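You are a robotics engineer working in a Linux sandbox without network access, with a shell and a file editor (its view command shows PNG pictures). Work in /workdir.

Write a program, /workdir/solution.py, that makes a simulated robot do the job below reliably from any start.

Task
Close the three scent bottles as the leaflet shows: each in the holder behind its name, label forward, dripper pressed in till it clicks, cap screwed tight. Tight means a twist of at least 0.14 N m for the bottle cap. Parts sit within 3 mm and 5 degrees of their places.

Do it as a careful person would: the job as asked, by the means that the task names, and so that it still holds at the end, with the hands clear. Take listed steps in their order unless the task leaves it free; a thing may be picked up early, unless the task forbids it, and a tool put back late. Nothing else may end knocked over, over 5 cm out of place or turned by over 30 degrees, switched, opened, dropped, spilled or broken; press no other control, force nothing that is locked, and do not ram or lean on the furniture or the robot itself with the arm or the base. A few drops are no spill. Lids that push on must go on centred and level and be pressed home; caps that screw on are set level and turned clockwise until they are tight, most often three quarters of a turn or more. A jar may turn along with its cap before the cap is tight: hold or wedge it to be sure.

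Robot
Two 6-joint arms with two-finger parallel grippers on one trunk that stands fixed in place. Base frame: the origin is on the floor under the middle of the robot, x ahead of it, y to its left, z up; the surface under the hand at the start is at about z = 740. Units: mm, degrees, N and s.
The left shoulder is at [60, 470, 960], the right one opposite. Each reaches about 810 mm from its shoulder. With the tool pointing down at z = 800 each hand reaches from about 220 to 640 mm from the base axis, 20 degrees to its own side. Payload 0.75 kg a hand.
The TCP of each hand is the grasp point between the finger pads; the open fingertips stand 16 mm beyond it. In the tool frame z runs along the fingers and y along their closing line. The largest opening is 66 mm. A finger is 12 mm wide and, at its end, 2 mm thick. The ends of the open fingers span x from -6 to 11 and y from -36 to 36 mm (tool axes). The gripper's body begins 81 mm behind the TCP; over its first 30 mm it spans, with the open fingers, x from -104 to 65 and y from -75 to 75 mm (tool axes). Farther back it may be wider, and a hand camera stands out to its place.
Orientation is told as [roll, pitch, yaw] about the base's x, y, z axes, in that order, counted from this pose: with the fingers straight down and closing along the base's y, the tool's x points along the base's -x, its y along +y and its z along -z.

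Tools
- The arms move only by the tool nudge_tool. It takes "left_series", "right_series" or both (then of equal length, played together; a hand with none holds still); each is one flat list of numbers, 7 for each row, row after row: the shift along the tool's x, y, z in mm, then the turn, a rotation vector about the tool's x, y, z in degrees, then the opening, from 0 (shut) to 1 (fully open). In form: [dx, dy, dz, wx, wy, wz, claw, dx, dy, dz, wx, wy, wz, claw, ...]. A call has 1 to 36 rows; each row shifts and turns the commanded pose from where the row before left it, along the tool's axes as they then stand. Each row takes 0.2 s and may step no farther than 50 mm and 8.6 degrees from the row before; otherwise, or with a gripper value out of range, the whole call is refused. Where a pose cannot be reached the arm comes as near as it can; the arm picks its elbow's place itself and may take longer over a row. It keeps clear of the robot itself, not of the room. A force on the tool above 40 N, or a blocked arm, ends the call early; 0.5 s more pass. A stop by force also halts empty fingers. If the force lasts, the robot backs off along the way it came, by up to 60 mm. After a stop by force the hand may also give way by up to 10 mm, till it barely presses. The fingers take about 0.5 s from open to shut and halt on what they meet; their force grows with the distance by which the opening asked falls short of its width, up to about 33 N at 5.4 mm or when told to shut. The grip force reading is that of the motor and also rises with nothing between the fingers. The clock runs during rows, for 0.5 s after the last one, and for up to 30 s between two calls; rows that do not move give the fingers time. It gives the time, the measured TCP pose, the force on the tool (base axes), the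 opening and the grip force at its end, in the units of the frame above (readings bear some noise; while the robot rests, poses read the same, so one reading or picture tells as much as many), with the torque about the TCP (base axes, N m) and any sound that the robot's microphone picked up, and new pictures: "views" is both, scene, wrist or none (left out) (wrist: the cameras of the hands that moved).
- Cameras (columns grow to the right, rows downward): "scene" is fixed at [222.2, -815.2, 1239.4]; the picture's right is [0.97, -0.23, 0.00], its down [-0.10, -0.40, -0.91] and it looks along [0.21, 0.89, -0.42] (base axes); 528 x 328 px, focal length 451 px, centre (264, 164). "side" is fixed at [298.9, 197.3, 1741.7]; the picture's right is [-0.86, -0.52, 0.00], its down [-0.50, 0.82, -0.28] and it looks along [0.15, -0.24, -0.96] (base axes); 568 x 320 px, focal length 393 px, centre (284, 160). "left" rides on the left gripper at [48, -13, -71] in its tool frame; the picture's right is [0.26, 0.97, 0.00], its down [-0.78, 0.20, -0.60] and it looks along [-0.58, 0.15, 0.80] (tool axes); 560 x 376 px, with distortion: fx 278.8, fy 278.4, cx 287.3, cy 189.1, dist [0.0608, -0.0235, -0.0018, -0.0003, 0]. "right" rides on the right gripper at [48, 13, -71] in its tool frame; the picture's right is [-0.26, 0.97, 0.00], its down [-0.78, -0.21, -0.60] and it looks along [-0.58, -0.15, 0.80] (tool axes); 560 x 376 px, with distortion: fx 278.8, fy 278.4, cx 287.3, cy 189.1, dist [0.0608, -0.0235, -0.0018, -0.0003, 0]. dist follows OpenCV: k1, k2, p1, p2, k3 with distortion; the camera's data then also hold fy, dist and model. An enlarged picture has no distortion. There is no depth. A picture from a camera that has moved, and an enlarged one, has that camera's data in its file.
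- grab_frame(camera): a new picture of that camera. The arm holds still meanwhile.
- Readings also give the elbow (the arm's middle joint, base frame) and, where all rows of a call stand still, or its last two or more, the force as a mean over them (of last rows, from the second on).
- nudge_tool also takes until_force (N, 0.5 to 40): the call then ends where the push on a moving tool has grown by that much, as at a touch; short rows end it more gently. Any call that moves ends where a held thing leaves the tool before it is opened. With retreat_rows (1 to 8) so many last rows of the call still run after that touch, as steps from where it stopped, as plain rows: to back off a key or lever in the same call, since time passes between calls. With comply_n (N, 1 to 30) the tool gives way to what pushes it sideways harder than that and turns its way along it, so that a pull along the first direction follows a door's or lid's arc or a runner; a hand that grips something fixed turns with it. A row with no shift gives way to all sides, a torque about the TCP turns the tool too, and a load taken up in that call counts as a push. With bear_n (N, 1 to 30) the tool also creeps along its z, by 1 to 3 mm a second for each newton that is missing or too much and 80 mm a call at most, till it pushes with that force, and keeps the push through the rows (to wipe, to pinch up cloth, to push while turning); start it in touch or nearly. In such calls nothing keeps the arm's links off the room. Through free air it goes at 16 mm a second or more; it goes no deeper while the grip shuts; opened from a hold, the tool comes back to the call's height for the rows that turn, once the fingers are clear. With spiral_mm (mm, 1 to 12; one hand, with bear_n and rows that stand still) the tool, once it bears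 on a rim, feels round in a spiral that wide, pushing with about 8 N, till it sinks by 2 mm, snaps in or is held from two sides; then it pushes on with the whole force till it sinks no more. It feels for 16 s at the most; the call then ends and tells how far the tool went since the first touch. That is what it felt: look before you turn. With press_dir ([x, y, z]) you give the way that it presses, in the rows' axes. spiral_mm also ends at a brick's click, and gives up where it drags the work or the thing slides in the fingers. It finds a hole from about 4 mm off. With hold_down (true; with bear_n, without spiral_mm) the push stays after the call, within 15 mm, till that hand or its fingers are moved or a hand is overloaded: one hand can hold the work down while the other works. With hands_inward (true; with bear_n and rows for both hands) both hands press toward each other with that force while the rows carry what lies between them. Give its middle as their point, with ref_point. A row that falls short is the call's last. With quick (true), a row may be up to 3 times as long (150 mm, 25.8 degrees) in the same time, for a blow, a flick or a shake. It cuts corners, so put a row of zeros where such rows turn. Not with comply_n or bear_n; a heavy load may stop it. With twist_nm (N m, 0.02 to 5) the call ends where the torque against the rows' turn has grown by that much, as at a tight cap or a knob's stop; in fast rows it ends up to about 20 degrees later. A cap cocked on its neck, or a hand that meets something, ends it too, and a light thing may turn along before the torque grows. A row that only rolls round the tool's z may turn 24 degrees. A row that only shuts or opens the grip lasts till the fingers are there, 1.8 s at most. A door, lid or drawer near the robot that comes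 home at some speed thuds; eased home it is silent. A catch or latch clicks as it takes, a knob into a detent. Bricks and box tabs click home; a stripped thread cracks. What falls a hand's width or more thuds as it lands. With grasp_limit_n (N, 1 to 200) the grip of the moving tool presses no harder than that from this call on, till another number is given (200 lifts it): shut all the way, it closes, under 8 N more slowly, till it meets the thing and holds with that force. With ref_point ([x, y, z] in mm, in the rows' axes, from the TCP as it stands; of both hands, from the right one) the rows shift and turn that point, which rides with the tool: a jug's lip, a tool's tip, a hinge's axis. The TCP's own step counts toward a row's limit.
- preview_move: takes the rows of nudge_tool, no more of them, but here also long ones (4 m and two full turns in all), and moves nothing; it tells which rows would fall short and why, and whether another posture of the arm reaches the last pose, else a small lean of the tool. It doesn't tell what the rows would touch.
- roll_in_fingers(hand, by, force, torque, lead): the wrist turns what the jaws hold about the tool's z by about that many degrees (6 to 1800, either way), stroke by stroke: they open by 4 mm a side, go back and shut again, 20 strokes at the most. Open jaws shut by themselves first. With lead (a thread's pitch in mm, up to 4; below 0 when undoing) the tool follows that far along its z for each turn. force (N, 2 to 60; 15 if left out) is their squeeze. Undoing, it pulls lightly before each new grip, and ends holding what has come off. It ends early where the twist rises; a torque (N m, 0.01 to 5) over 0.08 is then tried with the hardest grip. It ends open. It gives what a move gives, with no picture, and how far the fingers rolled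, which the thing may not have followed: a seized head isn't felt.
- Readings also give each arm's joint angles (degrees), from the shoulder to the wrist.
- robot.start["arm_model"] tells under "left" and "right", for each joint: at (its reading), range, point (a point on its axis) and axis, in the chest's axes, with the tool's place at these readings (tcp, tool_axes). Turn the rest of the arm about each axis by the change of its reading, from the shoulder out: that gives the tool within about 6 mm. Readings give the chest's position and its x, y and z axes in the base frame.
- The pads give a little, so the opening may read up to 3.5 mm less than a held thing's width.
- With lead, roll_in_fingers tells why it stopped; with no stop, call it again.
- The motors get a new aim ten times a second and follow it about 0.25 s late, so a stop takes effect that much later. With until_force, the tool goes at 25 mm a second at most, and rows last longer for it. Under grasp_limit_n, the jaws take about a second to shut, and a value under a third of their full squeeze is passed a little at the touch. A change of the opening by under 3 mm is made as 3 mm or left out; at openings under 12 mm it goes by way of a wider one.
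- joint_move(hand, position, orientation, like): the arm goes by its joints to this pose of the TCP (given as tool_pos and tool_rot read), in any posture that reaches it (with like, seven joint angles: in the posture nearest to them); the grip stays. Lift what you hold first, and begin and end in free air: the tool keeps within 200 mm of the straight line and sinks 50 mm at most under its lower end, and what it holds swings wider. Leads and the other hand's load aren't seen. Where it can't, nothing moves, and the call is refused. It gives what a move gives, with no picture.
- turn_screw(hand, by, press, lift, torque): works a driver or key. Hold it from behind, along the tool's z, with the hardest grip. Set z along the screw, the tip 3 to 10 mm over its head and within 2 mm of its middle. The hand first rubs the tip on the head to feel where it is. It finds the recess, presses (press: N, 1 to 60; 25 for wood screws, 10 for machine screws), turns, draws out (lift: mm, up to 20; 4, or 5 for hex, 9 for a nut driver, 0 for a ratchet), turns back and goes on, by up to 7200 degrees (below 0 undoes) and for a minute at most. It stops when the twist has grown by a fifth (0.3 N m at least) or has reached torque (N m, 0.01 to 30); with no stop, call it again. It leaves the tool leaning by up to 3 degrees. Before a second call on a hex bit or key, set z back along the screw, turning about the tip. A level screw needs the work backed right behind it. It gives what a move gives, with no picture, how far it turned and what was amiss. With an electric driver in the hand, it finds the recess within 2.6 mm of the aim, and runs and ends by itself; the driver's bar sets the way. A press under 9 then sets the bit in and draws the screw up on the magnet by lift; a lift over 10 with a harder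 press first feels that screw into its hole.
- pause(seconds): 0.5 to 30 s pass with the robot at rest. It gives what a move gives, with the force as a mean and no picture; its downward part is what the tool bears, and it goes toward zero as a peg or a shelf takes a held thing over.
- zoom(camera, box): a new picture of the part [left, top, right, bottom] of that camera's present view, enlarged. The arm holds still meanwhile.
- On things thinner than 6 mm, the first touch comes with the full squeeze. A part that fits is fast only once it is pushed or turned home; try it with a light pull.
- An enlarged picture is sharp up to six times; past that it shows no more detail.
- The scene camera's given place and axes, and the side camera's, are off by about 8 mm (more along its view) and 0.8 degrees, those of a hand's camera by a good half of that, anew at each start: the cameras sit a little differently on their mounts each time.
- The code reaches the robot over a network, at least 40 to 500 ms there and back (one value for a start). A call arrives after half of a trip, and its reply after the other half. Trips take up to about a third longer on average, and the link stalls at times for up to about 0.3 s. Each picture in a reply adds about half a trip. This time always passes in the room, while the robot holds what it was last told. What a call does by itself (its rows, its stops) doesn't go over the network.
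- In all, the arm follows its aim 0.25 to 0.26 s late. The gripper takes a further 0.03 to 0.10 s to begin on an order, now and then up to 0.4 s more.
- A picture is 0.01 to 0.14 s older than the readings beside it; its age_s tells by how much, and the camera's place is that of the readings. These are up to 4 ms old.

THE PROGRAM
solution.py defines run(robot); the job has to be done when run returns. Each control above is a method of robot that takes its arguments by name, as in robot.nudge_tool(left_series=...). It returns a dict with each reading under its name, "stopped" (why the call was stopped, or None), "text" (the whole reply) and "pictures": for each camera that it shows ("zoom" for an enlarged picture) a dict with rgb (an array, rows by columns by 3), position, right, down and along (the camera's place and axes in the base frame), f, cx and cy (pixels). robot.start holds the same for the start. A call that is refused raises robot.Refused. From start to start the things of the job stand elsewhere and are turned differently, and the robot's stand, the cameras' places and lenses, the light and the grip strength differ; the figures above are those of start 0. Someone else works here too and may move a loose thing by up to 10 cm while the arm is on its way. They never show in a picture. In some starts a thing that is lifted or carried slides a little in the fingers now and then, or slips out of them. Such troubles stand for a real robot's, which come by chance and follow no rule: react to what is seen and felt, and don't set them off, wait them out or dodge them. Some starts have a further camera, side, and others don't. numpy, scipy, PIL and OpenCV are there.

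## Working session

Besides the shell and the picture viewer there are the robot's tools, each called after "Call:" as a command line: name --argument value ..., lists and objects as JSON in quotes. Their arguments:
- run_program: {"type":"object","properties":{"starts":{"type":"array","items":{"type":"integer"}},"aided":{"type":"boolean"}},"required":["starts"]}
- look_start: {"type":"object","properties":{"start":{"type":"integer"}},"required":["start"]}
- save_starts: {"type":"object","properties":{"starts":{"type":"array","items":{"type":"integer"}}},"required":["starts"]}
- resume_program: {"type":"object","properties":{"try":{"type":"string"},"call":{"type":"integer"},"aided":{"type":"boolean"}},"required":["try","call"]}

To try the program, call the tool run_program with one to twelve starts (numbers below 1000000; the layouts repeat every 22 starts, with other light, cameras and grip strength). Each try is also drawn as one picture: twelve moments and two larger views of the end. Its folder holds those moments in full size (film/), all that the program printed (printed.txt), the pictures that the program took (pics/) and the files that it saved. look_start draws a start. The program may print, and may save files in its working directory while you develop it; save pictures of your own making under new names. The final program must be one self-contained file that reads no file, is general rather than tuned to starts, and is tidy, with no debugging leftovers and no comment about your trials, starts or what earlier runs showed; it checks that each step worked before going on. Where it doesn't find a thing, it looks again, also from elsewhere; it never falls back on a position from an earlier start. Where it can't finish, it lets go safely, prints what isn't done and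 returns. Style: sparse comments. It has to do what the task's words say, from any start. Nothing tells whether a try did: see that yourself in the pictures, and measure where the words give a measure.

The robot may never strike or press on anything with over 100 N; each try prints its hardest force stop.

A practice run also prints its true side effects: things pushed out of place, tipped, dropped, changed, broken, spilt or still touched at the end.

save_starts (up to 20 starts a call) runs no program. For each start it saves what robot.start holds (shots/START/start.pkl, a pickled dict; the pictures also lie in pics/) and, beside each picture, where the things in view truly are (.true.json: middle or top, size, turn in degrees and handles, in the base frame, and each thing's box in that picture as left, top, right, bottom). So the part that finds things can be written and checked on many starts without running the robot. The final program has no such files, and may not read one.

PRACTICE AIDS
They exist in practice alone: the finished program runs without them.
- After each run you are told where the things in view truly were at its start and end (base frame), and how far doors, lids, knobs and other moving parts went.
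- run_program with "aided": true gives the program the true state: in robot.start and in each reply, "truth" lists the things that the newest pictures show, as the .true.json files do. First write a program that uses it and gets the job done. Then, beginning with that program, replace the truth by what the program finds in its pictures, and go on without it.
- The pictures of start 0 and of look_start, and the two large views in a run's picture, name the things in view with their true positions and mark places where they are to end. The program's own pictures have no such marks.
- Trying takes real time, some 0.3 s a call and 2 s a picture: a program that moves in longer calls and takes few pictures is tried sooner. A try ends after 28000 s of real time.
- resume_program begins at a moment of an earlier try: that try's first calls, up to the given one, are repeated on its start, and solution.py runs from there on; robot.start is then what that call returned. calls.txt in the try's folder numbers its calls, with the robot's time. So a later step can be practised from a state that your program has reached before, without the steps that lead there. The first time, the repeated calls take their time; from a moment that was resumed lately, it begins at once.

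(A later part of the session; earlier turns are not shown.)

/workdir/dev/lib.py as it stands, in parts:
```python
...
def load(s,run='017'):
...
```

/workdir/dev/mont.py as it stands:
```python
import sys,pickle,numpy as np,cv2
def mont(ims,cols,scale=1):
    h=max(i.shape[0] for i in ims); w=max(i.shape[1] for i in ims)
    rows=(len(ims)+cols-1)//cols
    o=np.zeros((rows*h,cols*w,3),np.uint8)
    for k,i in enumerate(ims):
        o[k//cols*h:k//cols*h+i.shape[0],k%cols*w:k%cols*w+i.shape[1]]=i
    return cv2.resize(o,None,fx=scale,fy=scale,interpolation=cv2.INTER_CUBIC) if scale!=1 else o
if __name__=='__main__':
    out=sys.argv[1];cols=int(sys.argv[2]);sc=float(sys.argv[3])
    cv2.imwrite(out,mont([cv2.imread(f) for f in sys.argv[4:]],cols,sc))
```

View /tmp/a.png

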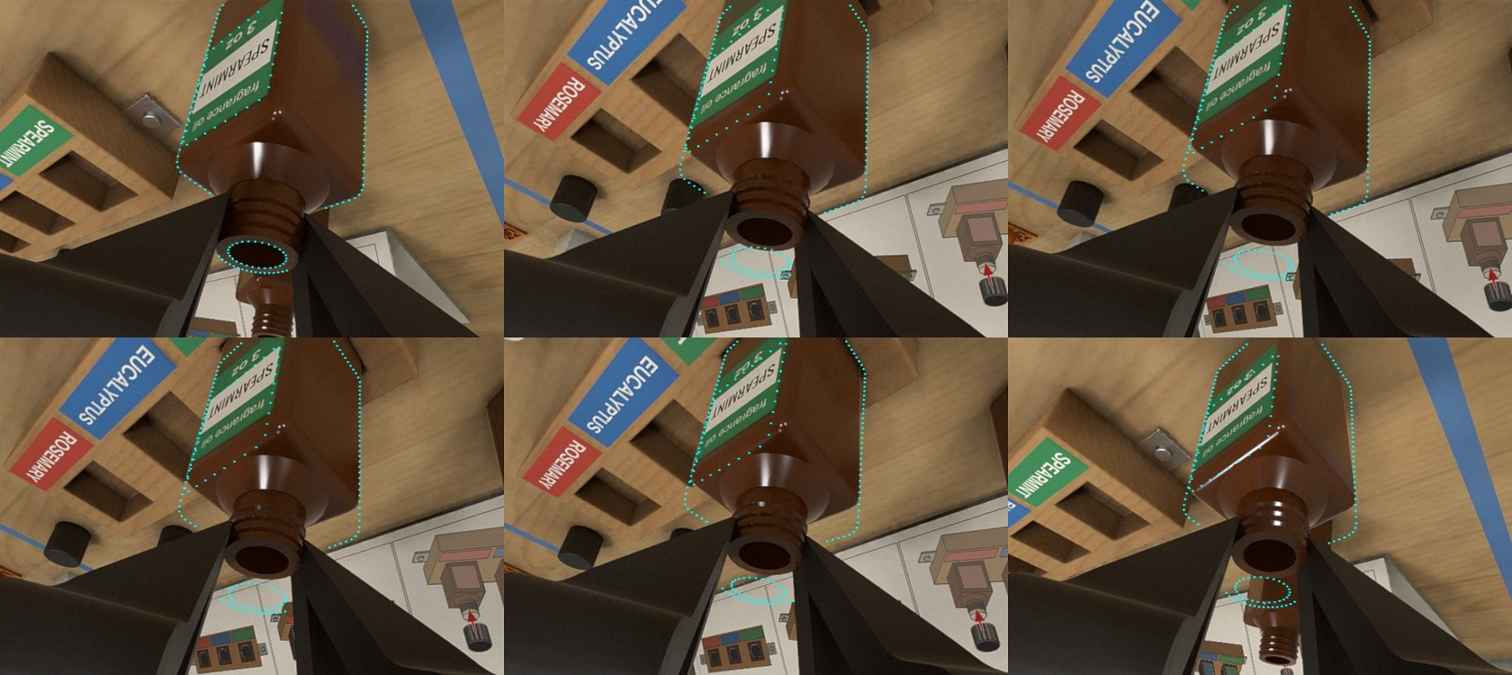

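View /tmp/b.png

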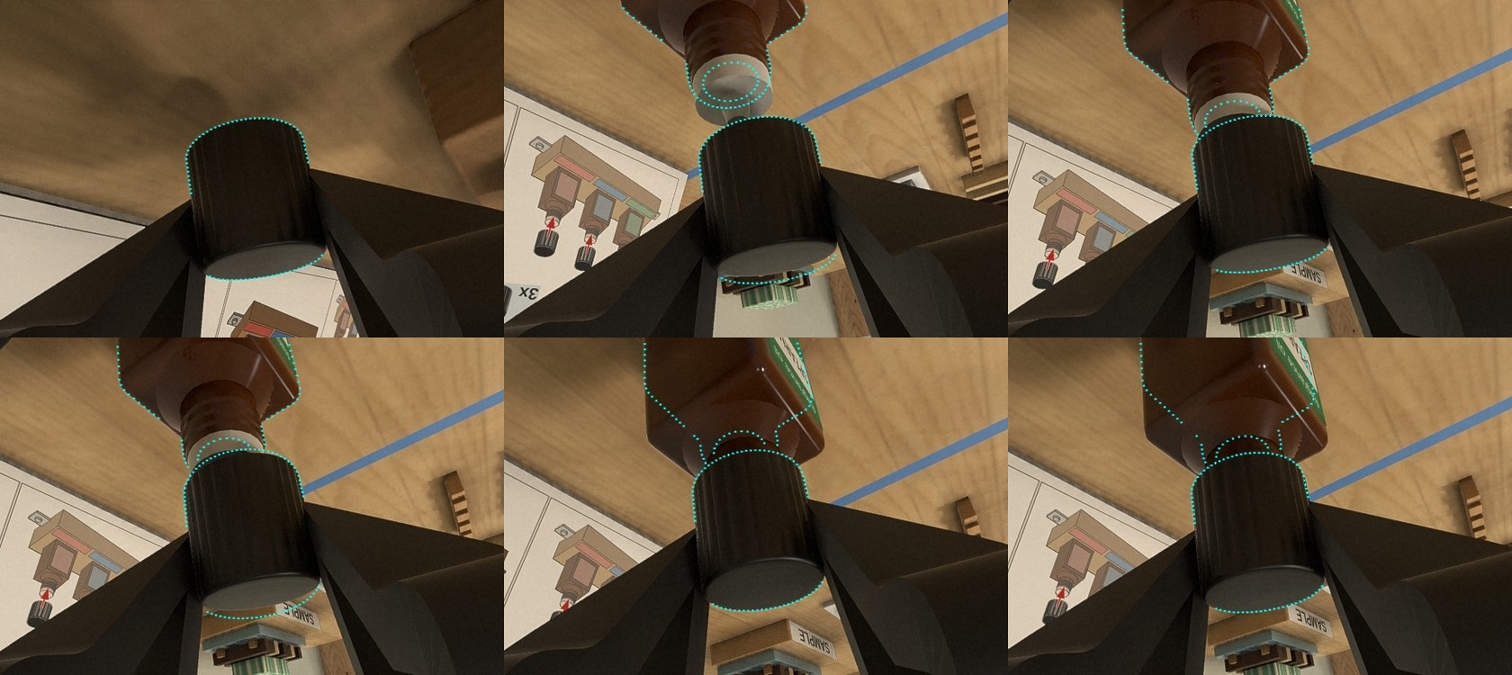

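```bash
cd /workdir && python3 - <<'E'
import re,glob
for f in sorted(glob.glob('runs/020_start*/notes.txt')+glob.glob('runs/018_start*/notes.txt')):
    print(f)
    for l in open(f):
        m=re.search(r'#(\d+)\] grip (\w+) .*lean \[(.*?)\] slid \[(.*?)\] ([\d.]+) (\d+) ([\d.]+)',l)
        if m:
            s=[float(x) for x in m[4].split()]
            if max(map(abs,s))>1.3 or float(m[5])<0.7:
                if '48' in f and int(m[1])>1040: continue
                print('  ',m[1],m[2],'lean',m[3],'slid',m[4],m[5],m[6],m[7])
        if 'TEXT' in l and 'snap' not in l and '018' not in f: print('  ',l.strip()[:130])
E
```

```text
runs/018_start44/notes.txt
   244 bottle lean -0.37 -0.38 slid 0.09 1.55 0.57 0.86 98 19.7
   600 dripper lean -6.34 -1.6  slid 4.59 1.43 1.39 0.75 39 18.9
   1537 cap lean -0.25 -0.46 slid -0.28 -0.15 -3.21 0.99 78 27.7
runs/018_start45/notes.txt
   184 bottle lean -0.13 -0.77 slid  1.34 -0.13 -0.1  0.86 117 20.2
runs/020_start46/notes.txt
   1047 cap lean -3.76 -3.82 slid  0.04  0.12 -0.75 0.67 78 28.2
runs/020_start47/notes.txt
   382 dripper lean -1.27  0.01 slid 0.33 0.22 2.57 0.94 54 18.9
   [535s #462] TEXT nudge_tool ["right hand out of reach, approached as far as the arm can: row 1 (row 1: the arm can't take that pos
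   [1333s #1121] TEXT nudge_tool ['stopped in row 10 (right hand): the force on the tool passed its limit at 40 N (the readings are f
runs/020_start48/notes.txt
   182 bottle lean 2.28 0.24 slid -2.71 -0.44  0.2  0.87 137 20.3
   242 bottle lean -0.35 -1.39 slid 0.87 2.76 0.26 0.86 93 20.3
   248 bottle lean 1.5  0.16 slid -3.57  0.32  0.5  0.83 90 20.3
   448 dripper lean -1.49  0.5  slid  0.03 -0.   -0.02 0.69 49 19.1
   1035 cap lean -2.11 -4.92 slid -0.35 -0.54  1.72 0.76 74 28.1
   1040 cap lean 2.11 5.23 slid  0.12  0.1  -1.68 0.93 71 28.1
runs/020_start49/notes.txt
   275 bottle lean -0.81 -0.23 slid 1.54 0.45 0.08 0.98 148 20.3
   [797s #564] TEXT nudge_tool ["left hand out of reach, approached as far as the arm can: row 1 (row 1: the arm can't take that pose
   [883s #622] TEXT nudge_tool ["right hand out of reach, approached as far as the arm can: row 1 (row 1: the arm can't take that pos
   [1137s #827] TEXT nudge_tool ['stopped in row 1 (right hand): the force on the tool passed its limit at 45 N (the readings are fro
   [1901s #1271] TEXT nudge_tool ["right hand out of reach, approached as far as the arm can: row 1 (row 1: the arm can't take that p
   [1932s #1286] TEXT nudge_tool ['stopped in row 1 (left hand): the force on the tool passed its limit at 41 N (the readings are fro
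runs/020_start50/notes.txt
   171 bottle lean -0.78  0.04 slid  1.59  0.17 -0.14 0.96 112 20.4
   174 bottle lean -0.83  0.97 slid  1.63  0.93 -0.42 0.76 114 20.4
   177 bottle lean -0.56  0.13 slid  1.55  0.24 -0.18 0.74 114 20.4
   184 bottle lean -0.11 -0.33 slid  0.79  1.78 -0.5  0.69 114 20.4
   206 bottle lean 0.42 0.8  slid -0.43 -1.23  0.11 0.66 114 20.4
   213 bottle lean 0.12 0.78 slid -0.25 -0.98  0.15 0.67 112 20.4
   239 bottle lean -0.19  0.09 slid -0.19 -0.38  0.07 0.69 112 20.4
   268 bottle lean 1.21 1.55 slid -1.29 -2.92  0.41 0.73 110 20.4
   274 bottle lean 0.18 0.29 slid -0.13  0.15  0.02 0.69 109 20.4
   291 bottle lean -0.36 -1.48 slid 1.06 2.17 0.24 0.62 111 20.4
   303 bottle lean -0.28  0.58 slid -0.33 -0.91 -0.25 0.68 109 20.4
   318 bottle lean 0.51 1.58 slid -1.04 -2.84  0.23 0.73 109 20.4
   350 bottle lean -0.58 -1.27 slid  0.89  3.03 -0.26 0.77 109 20.4
   581 dripper lean 0.13 0.08 slid  0.12  0.11 -0.02 0.69 47 19.0
   1333 cap lean -2.61 -7.24 slid -0.16 -0.02 -0.2  0.53 76 28.9
runs/020_start51/notes.txt
   132 bottle lean 0.53 0.06 slid -0.1  -0.86  2.34 0.41 163 19.7
   139 bottle lean -0.52  0.62 slid 0.24 0.15 2.58 0.49 165 19.7
   154 bottle lean -0.42  0.24 slid  1.57 -1.81  0.33 0.4 167 19.7
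   163 bottle lean  1.38 -2.82 slid -1.18  2.88 -1.81 0.4 165 19.7
   167 bottle lean 0.42 2.91 slid  0.83 -6.02 -1.08 0.46 172 19.7
runs/020_start52/notes.txt
   740 cap lean -0.78 -4.85 slid -0.4  -0.41  2.29 0.68 80 27.6
   743 cap lean 2.99 4.77 slid  0.4   0.17 -2.12 0.91 74 27.6
   957 cap lean -1.5   0.21 slid  2.25 -0.47  0.7  0.89 76 28.1
runs/020_start53/notes.txt
   [346s #258] TEXT nudge_tool ['stopped in row 16 (left hand): the held thing left the tool; the commanded pose is now the measured 
   483 dripper lean -0.84  0.93 slid -1.67  1.21  0.06 0.91 53 19.0
   646 dripper lean -0.07  0.07 slid  0.11 -0.34 -0.21 0.67 53 19.0
   755 dripper lean  0.46 -0.35 slid -0.07 -0.05 -1.29 0.66 57 19.0
runs/020_start54/notes.txt
   175 bottle lean -6.1   2.81 slid  8.56 -3.92  1.22 0.58 129 20.5
   178 bottle lean -5.67  3.   slid  0.1  -0.41 -0.28 0.63 127 20.2
   181 bottle lean  0.75 -0.06 slid -0.33  0.15 -0.03 0.62 125 20.2
   186 bottle lean 0.33 0.1  slid -0.4   0.23 -0.03 0.59 126 20.2
   332 dripper lean -0.29  0.51 slid  0.2  -0.8   2.18 0.89 58 18.9
runs/020_start55/notes.txt
   128 bottle lean -0.77  0.03 slid  1.32 -0.12  0.25 0.93 102 20.3
```

```bash
cd /workdir && grep -vE "CHECKPOINT" runs/020_start53/notes.txt | awk -F'[#\\]]' '$2>=245 && $2<=330' | cut -c1-250; echo; grep -vE "CHECKPOINT" runs/020_start53/notes.txt | awk -F'[#\\]]' '$2>=465 && $2<=545' | cut -c1-300
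```

```text
[331s #247] look bottle [609.37 166.79 740.97] yaw -143.81 lean [0. 0.] moved [ 0.45 -0.08  0.03] 1.0 133
[334s #249] settled 2 [0.32 1.11 0.65] [0.35 0.05 0.06]
[335s #251] look bottle [609.1  166.77 740.99] yaw -143.81 lean [0. 0.] moved [-0.27 -0.02  0.03] 0.98 133
[338s #254] grip bottle [609.68 166.88 741.16] yaw -143.62 lean [-0.38  0.24] slid [ 0.56 -0.06  0.16] 1.0 105 20.2 29.8
[341s #257] grip bottle [607.01 165.49 756.1 ] yaw -143.70 lean [0.39 0.49] slid [-0.15 -0.01  0.02] 1.0 105 20.2 29.8
[346s #258] TEXT nudge_tool ['stopped in row 16 (left hand): the held thing left the tool; the commanded pose is now the measured one']
[346s #258] TROUBLE the left arm was stopped: stopped in row 16 (left hand): the held thing left the tool; the commanded pose is now the measured one
[398s #290] bottle [545. 141.]0.80 [ 537. -389.]0.24!
[398s #290] dripper [ 467. -152.]0.86 [399. -77.]0.85 [ 439. -233.]0.87 [706. 418.]0.27! [ 612. -344.]0.37! [ 703. -196.]0.27! [641. 399.]0.33!
[398s #290] cap [ 356. -182.]1.00 [ 551. -271.]0.95 [ 543. -208.]1.00 [ 672. -312.]0.11! [ 547. -468.]0.17! [ 730. -201.]0.07!
[398s #290] label [0.   0.   0.55 0.  ] [0.32 0.08 0.05 0.68] [0.61 0.22]
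[398s #290] MOVE bottle [544.63 140.98 740.66] yaw -166.37 lean [0. 0.] 4.6 left 8.63 25.0 [380.    43.09 740.  ] yaw 60.00 lean [0. 0.] None
[412s #295] look bottle [544.63 141.79 739.69] yaw -166.54 lean [0. 0.] moved [ 0.    0.81 -0.96] 1.0 116
[416s #298] look bottle [544.79 142.02 739.86] yaw -166.50 lean [0. 0.] moved [0.16 0.23 0.17] 0.96 134
[421s #303] settled 5 [ 0.09  0.12 -0.  ] [-0.53 -0.51 -0.01]
[423s #306] grip bottle [545.58 141.42 740.46] yaw -166.65 lean [-0.42 -0.28] slid [0.54 0.71 0.42] 1.0 99 20.4 30.2
[427s #309] grip bottle [541.65 144.39 749.17] yaw -166.29 lean [ 0.89 -1.22] slid [-0.32 -0.02  0.04] 1.0 98 20.4 29.9
[438s #313] grip bottle [378.75  44.75 752.51] yaw 59.58 lean [ 0.35 -0.54] slid [-0.19  0.19  0.29] 1.0 100 20.4 29.8
[446s #321] lower 1.2,-1.7,12.5/0 1.7,-1.6,9.9/2 -0.4,-0.1,8.4/2 -0.8,1.6,6.2/3 -1.8,3.1,5.9/4 1.7,0.8,1.2/1 0.4,-0.5,-1.5/1 1.1,-1.2,-1.7/2 0.8,0.8,-1.8/6
[449s #325] look bottle [379.    43.41 737.97] yaw 59.26 lean [0. 0.] moved [-0.23  1.08 -0.24] 0.94 141
[449s #325] MOVE bottle [379.    43.41 737.97] yaw 59.26 lean [0. 0.] 0.85 right 99.26 30.0 [546.93 -26.91 748.5 ] yaw 0.34 lean [0. 0.] 1
[463s #330] look bottle [379.27  43.95 738.13] yaw 59.81 lean [0. 0.] moved [0.27 0.54 0.16] 0.81 181

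[631s #466] look dripper [399.41 -76.81 738.34] yaw 0.00 lean [0. 0.] moved [-0.38 -0.06 -0.48] 0.94 76
[639s #474] settled 8 [-0.65 -0.67  0.06] [-0.62 -0.17 -0.31]
[642s #477] grip dripper [401.31 -76.88 739.56] yaw 0.00 lean [-0.39  0.56] slid [ 0.41 -0.31  1.  ] 0.93 51 19.0 30.1
[645s #480] grip dripper [400.43 -75.22 754.1 ] yaw -0.15 lean [0.07 0.42] slid [ 0.09 -0.29 -0.16] 0.7 51 19.0 29.8
[655s #483] grip dripper [545.67  47.32 856.99] yaw 35.00 lean [-0.84  0.93] slid [-1.67  1.21  0.06] 0.91 53 19.0 29.8 [545.94  45.21 748.14] 1.0
[658s #486] lower 0.3,-2.1,24.9/-1 0.2,-1.9,20.9/-2 1.0,-0.3,18.3/-1 -1.2,-1.1,17.3/-1
[659s #488] grip dripper [547.68  45.87 849.04] yaw 35.32 lean [-0.32  0.62] slid [-0.16  0.05  0.13] 0.95 54 19.0 30.3 [545.73  45.43 748.18] 0.97
[660s #489] lower -2.0,-0.4,16.9/-1 -1.6,0.3,17.1/3
[660s #489] inserted dripper 17.14
[663s #492] grip dripper [545.37  44.21 857.05] yaw 34.90 lean [-0.08  0.02] slid [ 0.06 -0.03 -0.03] 0.92 55 19.0 30.0 [545.8   45.51 748.12] 1.0
[669s #498] lower 0.4,1.3,24.9/-5 -1.0,0.1,25.6/-3 -1.9,1.7,26.0/-0 0.8,-0.1,19.6/-1 -0.3,-0.1,19.2/0 -0.2,0.7,19.3/-1 -0.1,0.6,19.2/2
[670s #500] grip dripper [545.78  45.11 850.93] yaw 34.91 lean [-0.45  0.39] slid [-0.07  0.02  0.05] 0.96 53 19.0 30.1 [545.85  45.23 748.18] 0.97
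[674s #503] lower 0.1,0.1,18.8/2 0.3,-0.1,16.3/-0 0.1,-0.7,14.4/2 0.8,1.3,14.4/3
[674s #503] inserted dripper 14.44
[677s #506] grip dripper [546.54  45.69 855.49] yaw 35.24 lean [0.07 0.15] slid [ 0.05 -0.03 -0.04] 0.92 55 19.0 29.7 [545.79  45.64 748.09] 1.0
[682s #512] lower 0.6,-0.0,23.4/-6 -0.2,-0.3,24.3/-4 -0.8,2.0,25.6/0 -1.8,1.2,25.7/-1 -0.9,0.2,23.5/1 0.2,0.1,21.1/1 1.2,-0.5,15.1/-1
[684s #514] grip dripper [544.77  46.79 847.03] yaw 35.07 lean [0.09 0.17] slid [-0.08  0.03  0.04] 0.96 53 19.0 30.0 [545.74  45.72 748.16] 0.94
[687s #517] lower 2.3,-1.1,14.9/-2 0.5,-0.0,19.2/-1 0.1,-0.4,17.3/1 -1.0,0.9,17.2/3
[687s #517] inserted dripper 17.22
[690s #520] grip dripper [544.93  44.49 858.37] yaw 35.03 lean [-0.07  0.08] slid [ 0.11 -0.05 -0.07] 0.91 55 19.0 30.2 [545.83  45.53 747.97] 1.0
[698s #528] lower -0.4,1.0,26.4/-6 -0.8,1.1,27.4/-1 -1.0,0.4,24.8/-0 -0.5,0.3,22.1/0 0.2,0.1,19.4/-1 0.2,0.5,17.8/-1 -0.0,0.3,17.9/-1 0.0,0.2,17.8/1 0.1,-0.1,16.0/4
[699s #530] grip dripper [544.13  45.9  847.5 ] yaw 34.98 lean [-0.3   0.41] slid [-0.1   0.04  0.06] 0.97 53 19.0 30.0 [545.9   45.48 748.2 ] 0.93
```

```bash
cd /workdir && cat > dev/n.sh <<'E'
#!/bin/bash
grep -v CHECKPOINT /workdir/runs/$1/notes.txt | awk -F'[#\\]]' -v a=$2 -v b=$3 '$2>=a && $2<=b' | cut -c1-${4:-230}
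E
chmod +x dev/n.sh; dev/n.sh 020_start47 1095 1122; echo; dev/n.sh 020_start47 450 466 330; echo; dev/n.sh 020_start49 805 828; echo;  dev/n.sh 020_start49 1262 1287 330; echo; dev/n.sh 020_start49 556 566 330;  dev/n.sh 020_start50 171 240 300
```

```text
[1299s #1096] settled 2 [-0.23  0.31  0.73] [-0.51  0.07 -0.46]
[1300s #1098] gauge cap 81.52 [542.51 -30.41 829.81] yaw -9.94 lean [-0.13  0.13] [-0.39 -0.48  0.07] 0.9 96 0.64
[1303s #1100] stroke 81.52 0.53 64 27.8 32.2 [-1.36  0.29 -0.66]
[1309s #1105] gauge cap 81.72 [542.24 -30.56 830.13] yaw -9.94 lean [-0.37  0.07] [-0.39 -0.17  0.13] 0.89 92 0.69
[1314s #1112] settled 7 [-0.73  1.15  1.44] [ 0.09 -0.32  0.17]
[1316s #1114] gauge cap 81.62 [542.01 -30.8  829.93] yaw -9.93 lean [-0.18  0.3 ] [-0.19 -0.18 -0.1 ] 0.88 96 0.66
[1316s #1114] MOVE cap [ 528.   -256.    740.72] yaw 0.00 lean [0. 0.] 3.61 right -40.0 40.0 [541.41  42.65 837.64] yaw 85.00 lean [0. 0.] 0
[1328s #1119] look cap [ 527.85 -256.81  741.01] yaw 0.00 lean [0. 0.] moved [-0.15 -0.81  0.29] 0.99 120
[1333s #1121] TEXT nudge_tool ['stopped in row 10 (right hand): the force on the tool passed its limit at 40 N (the readings are from after the stop); the commanded pose is now the measured one']
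[1333s #1121] TROUBLE the right arm was stopped: stopped in row 10 (right hand): the force on the tool passed its limit at 40 N (the readings are from after the stop); the commanded pose is now the measured one

[530s #458] lower 0.5,0.7,16.7/1 -0.3,0.0,14.6/2 -0.7,-0.1,14.6/1 0.4,1.2,11.0/1 1.2,1.5,9.5/-2 1.2,-0.3,10.2/-0 0.8,-0.0,8.4/0 0.8,-0.1,4.4/1 -1.5,-0.2,2.6/2 -3.1,-0.8,1.9/6 -1.7,-1.4,1.5/10 -1.2,-1.0,1.1/7 -0.7,-1.3,1.0/7 -0.6,-1.1,0.9/10
[530s #458] inserted dripper 0.86
[531s #459] press 6 [-0.34 -1.35  0.38] [-9.  -4.6  8.8] False
[532s #460] TEXT nudge_tool ['heard: snap']
[532s #460] press 9 [-1.33 -1.54 -0.94] [-8.4 -6.3 11.2] True
[535s #462] TEXT nudge_tool ["right hand out of reach, approached as far as the arm can: row 1 (row 1: the arm can't take that pose from this posture; short by 0.0 mm and 3.0 degrees)"]
[537s #465] gauge dripper 84.16 [541.25 -30.59 832.37] yaw -35.00 lean [-0.37  0.05] [-0.64 -0.69 -0.03] 0.78 41 0.89
[537s #465] MOVE cap [ 574.77 -265.61  741.47] yaw 0.00 lean [0. 0.] 0.35 right -10.0 25.0 [ 542.16 -101.7   836.24] yaw 45.00 lean [0. 0.] 2

[1113s #812] lower 0.3,-0.4,18.9/-1 -2.3,1.6,19.3/-0 -2.7,2.1,19.4/0 -1.9,0.9,19.2/0 -0.8,-0.3,19.1/2 -0.3,-0.8,18.2/3 -0.8,1.5,17.5/1 -0.7,2.0,15.7/3 -0.8,2.3,14.6/2 -0.5,2.0,14.7/1 0.9,0.0,14.8/0 -1.7,2.5,14.9/0 -1.9,2.4,14.9/0 
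[1113s #812] inserted cap 2.12
[1117s #814] strokes 2.71 right 25.0 75.0 75
[1124s #818] gauge cap 89.75 [ 538.88 -100.18  836.79] yaw -30.00 lean [-0.5  -0.08] [-1.25  0.6  -0.13] 0.79 140 0.84
[1131s #822] gauge cap 89.16 [539.83 -94.72 837.07] yaw -30.00 lean [-1.17  1.1 ] [0.56 5.82 0.86] 0.83 109 0.75
[1137s #827] TEXT nudge_tool ['stopped in row 1 (right hand): the force on the tool passed its limit at 45 N (the readings are from after the stop); the commanded pose is now the measured one']
[1137s #827] TROUBLE the right arm was stopped: stopped in row 1 (right hand): the force on the tool passed its limit at 45 N (the readings are from after the stop); the commanded pose is now the measured one

[1898s #1269] lower 1.5,1.6,15.8/0 0.8,0.6,15.2/-1 0.8,-0.5,15.4/-0 -0.2,-0.2,15.6/1 -1.5,-0.3,16.1/2 -1.2,-0.0,14.1/2 0.9,-0.5,12.6/0 0.0,-0.1,10.7/1 -0.2,0.1,10.4/0 0.7,-1.1,10.4/-0 -0.2,-0.7,10.3/3 -1.0,-1.0,8.9/4 -0.8,-0.5,6.8/3 1.0,0.9,0.3/4 0.0,0.3,-0.2/4 -0.3,-0.2,-0.3/4 -0.9,-1.5,-0.2/6
[1898s #1269] inserted cap -0.23
[1901s #1271] TEXT nudge_tool ["right hand out of reach, approached as far as the arm can: row 1 (row 1: the arm can't take that pose from this posture; short by 0.0 mm and 3.0 degrees)"]
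[1901s #1271] strokes 3.76 left 35.0 355.0 75
[1917s #1277] gauge cap 89.01 [538.76  43.25 837.24] yaw -30.00 lean [-0.26  0.13] [1.35 1.62 0.06] 0.94 118 0.87
[1925s #1281] gauge cap 89.28 [544.53  41.79 838.23] yaw -30.00 lean [ 0.56 -0.91] [ 5.82 -1.39  0.72] 0.89 137 0.86
[1932s #1286] TEXT nudge_tool ['stopped in row 1 (left hand): the force on the tool passed its limit at 41 N (the readings are from after the stop); the commanded pose is now the measured one']
[1932s #1286] TROUBLE the left arm was stopped: stopped in row 1 (left hand): the force on the tool passed its limit at 41 N (the readings are from after the stop); the commanded pose is now the measured one

[788s #557] press 6 [-1.86  0.54 -0.75] [-1.   1.3  7.7] False
[789s #558] press 9 [-1.35  1.11 -1.24] [ 0.2 -3.  11.8] False
[791s #559] press 12 [-1.09  1.66 -1.35] [  9.8 -10.2  16.1] False
[792s #560] press 15 [-1.02  2.17 -1.57] [ 11.4 -11.1  17.7] False
[793s #561] press 18 [-2.7   0.7  -1.69] [ 4.5 -2.7 17.6] False
[794s #562] TEXT nudge_tool ['heard: snap']
[794s #562] press 21 [-1.93  2.03 -2.42] [ 11.4 -12.1  22.1] True
[797s #564] TEXT nudge_tool ["left hand out of reach, approached as far as the arm can: row 1 (row 1: the arm can't take that pose from this posture; short by 0.0 mm and 3.0 degrees)"]
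[244s #171] grip bottle [440.37  52.25 738.38] yaw -16.69 lean [-0.78  0.04] slid [ 1.59  0.17 -0.14] 0.96 112 20.4 33.1
[248s #174] grip bottle [440.45  48.99 745.45] yaw -20.08 lean [-0.83  0.97] slid [ 1.63  0.93 -0.42] 0.76 114 20.4 33.1
[256s #177] grip bottle [541.42 -98.7  784.74] yaw -2.31 lean [-0.56  0.13] slid [ 1.55  0.24 -0.18] 0.74 114 20.4 33.0
[261s #182] lower -1.4,-0.1,36.2/-2 -0.1,-0.4,33.9/-2 -1.7,-1.8,34.1/1 -1.5,-0.7,30.9/1 -0.4,1.0,29.0/-0 1.5,0.6,25.1/-2
[262s #184] grip bottle [538.29 -98.22 771.21] yaw -2.25 lean [-0.11 -0.33] slid [ 0.79  1.78 -0.5 ] 0.69 114 20.4 33.3
[282s #203] lower 1.7,-0.6,22.7/-1 2.1,1.6,22.4/-0 0.4,0.3,22.5/-1 -1.7,0.2,21.7/-1 -1.6,-0.1,21.7/-2 -0.5,-0.8,22.0/-4 -0.5,-0.2,21.4/-0 -0.6,0.5,20.1/1 -1.0,0.4,20.1/0 0.0,-0.5,20.1/-2 0.5,-0.7,20.1/0 0.6,0.0,20.1/2 0.5,0.0,20.1/2 0.3,-0.2,20.2/4 -0.0,-0.2,20.2/4 -0.5,-0.3,20.0/4 -0.6,-0.3,20.0/3 
[282s #203] inserted bottle 19.68
[286s #206] grip bottle [ 538.74 -100.69  779.49] yaw 0.69 lean [0.42 0.8 ] slid [-0.43 -1.23  0.11] 0.66 114 20.4 32.9
[291s #211] lower 1.2,1.9,31.0/-8 0.4,1.3,32.3/-3 -0.6,-0.8,33.4/-2 -2.0,-2.4,32.1/1 -2.2,-1.2,31.0/-0 0.7,1.2,25.2/-0
[292s #213] grip bottle [ 538.73 -101.25  773.54] yaw 0.53 lean [0.12 0.78] slid [-0.25 -0.98  0.15] 0.67 112 20.4 33.0
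[305s #225] lower 1.2,2.4,25.0/-1 -0.5,1.1,25.7/-0 -1.7,-0.6,25.0/2 -0.5,-0.4,24.6/-1 -0.4,-0.2,24.4/-1 0.2,0.3,23.3/2 -0.7,0.3,20.4/3 -0.2,-1.2,20.4/2 -0.2,-1.0,20.0/4 -0.1,-0.8,19.8/6 -0.2,-0.9,19.8/7 -0.2,-1.0,19.8/6 -0.3,-1.0,19.8/8
[305s #225] inserted bottle 19.8
[308s #228] grip bottle [ 540.22 -101.36  782.59] yaw 0.03 lean [0.3  0.65] slid [-0.37 -0.62  0.15] 0.73 113 20.4 33.0
[318s #237] lower 1.0,2.5,34.1/-6 -1.0,0.4,35.4/-2 -1.1,-1.4,36.1/-0 -1.9,-0.9,33.6/-0 -1.3,0.2,31.2/-0 -0.8,1.2,28.1/1 -0.2,0.4,27.8/2 0.0,0.0,27.6/1 -0.4,-0.3,27.5/2 -0.3,-0.5,26.9/2
[319s #239] grip bottle [540.37 -99.45 774.27] yaw -0.11 lean [-0.19  0.09] slid [-0.19 -0.38  0.07] 0.69 112 20.4 33.1
```

```bash
cd /workdir && python3 dev/mont.py /tmp/a.png 3 0.9 runs/020_start50/v0171.jpg runs/020_start50/v0174.jpg runs/020_start50/v0213.jpg runs/020_start49/v0818.jpg runs/020_start49/v0822.jpg runs/020_start47/v1119.jpg runs/020_start54/v0175.jpg runs/020_start54/v0181.jpg runs/020_start52/v0957.jpg; cat > dev/rec.py <<'E'
import pickle,sys,numpy as np
np.set_printoptions(precision=1,suppress=True,linewidth=200)
L=pickle.load(open(f'/workdir/runs/{sys.argv[1]}/log.pkl','rb'));side=sys.argv[4]
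for i in range(int(sys.argv[2]),int(sys.argv[3])+1):
    n,kw,r,p=L['rec'][i-1]
    if side+'_tool_pos' not in r: print(i,n);continue
    s=kw.get(side+'_series')
    print(i,n,len(s)//7 if s else '',r[side+'_tool_pos'],r[side+'_tool_rot'],'F',r[side+'_wrist_force'],'T',r[side+'_wrist_torque'],r[side+'_opening'],r[side+'_joint angles'],r.get('heard') or '')
E
python3 dev/rec.py 020_start47 1115 1123 right; python3 dev/rec.py 020_start49 815 828 right; python3 dev/rec.py 020_start49 1277 1287 left
```

```text
1115 nudge_tool 6 [536.4, -40.1, 901.1] [2.1, -34.8, 77.2] F [-1.4, -1.2, -6.5] T [0.15, -0.13, -0.07] 45.9 [34.7, 47.7, 0.0, 52.5, 29.2, 57.8, -54.2] 
1116 nudge_tool 36 [526.1, -254.5, 811.3] [5.1, -41.2, -46.0] F [1.2, 1.3, 3.7] T [-0.18, 0.07, -0.15] 45.9 [39.4, 39.8, 0.0, 89.9, -53.0, 53.9, 117.4] 
1117 nudge_tool 3 [523.8, -255.1, 784.5] [4.3, -41.0, -45.3] F [-3.1, -3.2, 3.9] T [-0.13, 0.07, -0.16] 45.9 [39.4, 43.0, 0.0, 89.9, -54.4, 52.3, 119.9] 
1118 pause  [523.8, -255.0, 784.3] [4.3, -41.0, -45.3] F [-3.1, -3.6, 4.0] T [-0.17, 0.09, -0.15] 45.9 [39.4, 43.0, 0.0, 89.9, -54.5, 52.3, 119.9] 
1119 zoom
1120 nudge_tool 7 [528.5, -251.2, 799.4] [4.6, -40.8, -46.7] F [-1.5, -2.0, -6.4] T [0.15, -0.1, 0.13] 45.9 [39.4, 42.2, 0.0, 87.6, -52.1, 54.7, 117.6] 
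1121 nudge_tool 10 [537.4, -244.6, 789.9] [4.7, -43.2, -41.6] F [-0.3, -0.5, 3.1] T [0.06, 0.13, 0.04] 45.9 [39.8, 43.9, 0.0, 87.9, -57.6, 51.7, 118.5] 
1122 nudge_tool  [537.4, -244.5, 790.0] [4.7, -43.2, -41.6] F [-1.0, -0.7, 3.2] T [0.03, 0.11, 0.05] 45.9 [39.8, 43.9, 0.0, 87.9, -57.6, 51.7, 118.5] 
1123 nudge_tool 1 [537.4, -244.6, 789.9] [4.7, -43.1, -41.7] F [2.8, 2.1, 5.1] T [-0.39, 0.02, -0.07] 45.9 [39.8, 43.9, 0.0, 87.9, -57.5, 51.7, 118.4] 
815 nudge_tool 6 [539.8, -100.8, 894.3] [4.4, -35.7, 25.1] F [-2.0, 1.5, -5.8] T [0.09, -0.22, 0.02] 45.6 [38.7, 33.3, 0.0, 80.6, -7.0, 30.5, 17.0] 
816 nudge_tool 13 [536.3, -101.8, 894.9] [0.3, -26.6, 73.5] F [2.2, 1.8, 3.8] T [-0.19, 0.2, 0.09] 45.6 [32.0, 41.0, 0.0, 63.2, 20.9, 57.2, -50.1] 
817 pause  [536.4, -101.8, 894.5] [0.3, -26.6, 73.4] F [2.6, 1.2, 4.5] T [-0.15, 0.16, 0.1] 45.6 [32.0, 41.1, 0.0, 63.2, 20.9, 57.1, -50.1] 
818 zoom
819 nudge_tool 4 [536.3, -106.0, 895.4] [0.7, -24.5, 72.9] F [-14.4, -9.6, -0.7] T [0.16, -0.19, -0.07] 45.6 [32.0, 41.6, 0.0, 61.5, 18.9, 59.9, -48.2] 
820 nudge_tool 10 [548.3, -88.6, 883.5] [-1.4, -29.9, 73.3] F [-11.3, -8.4, 14.9] T [-0.11, 0.58, 0.14] 46.0 [32.3, 43.4, 0.0, 62.2, 22.9, 52.4, -51.2] 
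821 pause  [548.5, -88.4, 883.5] [-1.4, -29.9, 73.3] F [-10.6, -6.6, 15.6] T [-0.08, 0.56, 0.15] 46.0 [32.3, 43.4, 0.0, 62.1, 22.9, 52.4, -51.2] 
822 zoom
823 nudge_tool 1 [547.7, -88.6, 883.4] [-1.2, -29.2, 72.7] F [1.7, -0.4, 20.2] T [0.31, 0.49, -0.01] 45.2 [32.5, 43.5, 0.0, 61.8, 22.0, 53.0, -49.9] 
824 nudge_tool 1 [544.0, -88.1, 883.4] [-1.2, -28.3, 72.8] F [10.6, 5.3, 29.8] T [0.5, 0.5, -0.17] 45.2 [33.0, 43.2, 0.0, 62.0, 20.9, 53.5, -48.9] 
825 nudge_tool 1 [541.5, -88.2, 883.4] [-0.7, -27.9, 72.7] F [8.7, 2.2, 36.1] T [0.47, 0.54, -0.18] 45.2 [33.0, 43.2, 0.0, 62.0, 20.9, 54.1, -48.7] 
826 nudge_tool 1 [540.2, -89.8, 883.4] [-0.6, -27.2, 72.9] F [-1.2, -2.7, 32.9] T [0.63, 0.51, -0.27] 44.5 [33.0, 43.1, 0.0, 61.8, 20.3, 55.0, -48.5] 
827 nudge_tool 1 [540.8, -91.5, 883.8] [-0.7, -27.1, 73.1] F [4.3, 3.3, 2.7] T [-0.18, 0.25, 0.13] 45.6 [32.9, 43.1, 0.0, 61.7, 20.2, 55.2, -48.7] 
828 nudge_tool  [540.9, -91.4, 883.9] [-0.7, -27.1, 73.0] F [3.6, 2.2, 2.0] T [-0.11, 0.21, 0.03] 45.6 [32.9, 43.1, 0.0, 61.7, 20.2, 55.2, -48.7] 
1277 zoom
1278 nudge_tool 8 [528.9, 40.3, 900.1] [-0.5, -36.7, -4.2] F [-0.7, -0.8, -5.9] T [-0.18, -0.23, -0.13] 44.9 [50.1, 45.0, 0.0, 58.4, -31.7, 53.5, 59.6] 
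1279 nudge_tool 10 [541.6, 24.1, 887.6] [-4.0, -39.8, -5.2] F [-8.8, 10.7, 14.6] T [0.61, 0.17, 0.29] 45.2 [49.8, 47.4, 0.0, 57.7, -33.2, 46.7, 60.2] 
1280 pause  [541.8, 24.0, 887.6] [-4.0, -39.8, -5.1] F [-8.8, 9.9, 15.0] T [0.59, 0.07, 0.24] 45.2 [49.8, 47.5, 0.0, 57.6, -33.2, 46.7, 60.2] 
1281 zoom
1282 nudge_tool 1 [541.8, 25.0, 886.9] [-3.5, -39.5, -6.2] F [6.2, -8.9, 19.6] T [0.43, -0.26, -0.04] 44.5 [49.6, 47.4, 0.0, 57.8, -32.6, 46.6, 58.8] 
1283 nudge_tool 1 [539.3, 26.9, 886.3] [-2.8, -38.7, -6.8] F [6.6, -11.9, 26.0] T [0.35, -0.32, -0.2] 44.5 [49.6, 47.1, 0.0, 58.0, -31.8, 47.3, 57.9] 
1284 nudge_tool 1 [538.1, 31.0, 886.0] [-1.6, -38.1, -7.2] F [4.1, -11.7, 32.4] T [0.78, -0.27, -0.08] 46.4 [49.5, 47.0, 0.0, 58.1, -31.7, 48.5, 57.4] 
1285 nudge_tool 1 [538.5, 31.5, 886.0] [-1.6, -38.0, -7.2] F [-7.6, -0.6, 35.7] T [0.66, -0.42, -0.23] 46.4 [49.5, 47.0, 0.0, 58.1, -31.7, 48.6, 57.4] 
1286 nudge_tool 1 [537.6, 31.4, 886.9] [-2.3, -37.3, -6.4] F [1.0, -2.0, 3.6] T [0.28, 0.23, 0.19] 47.2 [49.4, 46.9, 0.0, 57.7, -30.5, 49.1, 57.1] 
1287 nudge_tool 1 [537.2, 31.2, 886.9] [-2.4, -37.2, -6.2] F [-4.0, 5.2, 3.0] T [-0.04, -0.26, -0.15] 47.2 [49.4, 46.9, 0.0, 57.7, -30.4, 49.1, 57.1] 
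```

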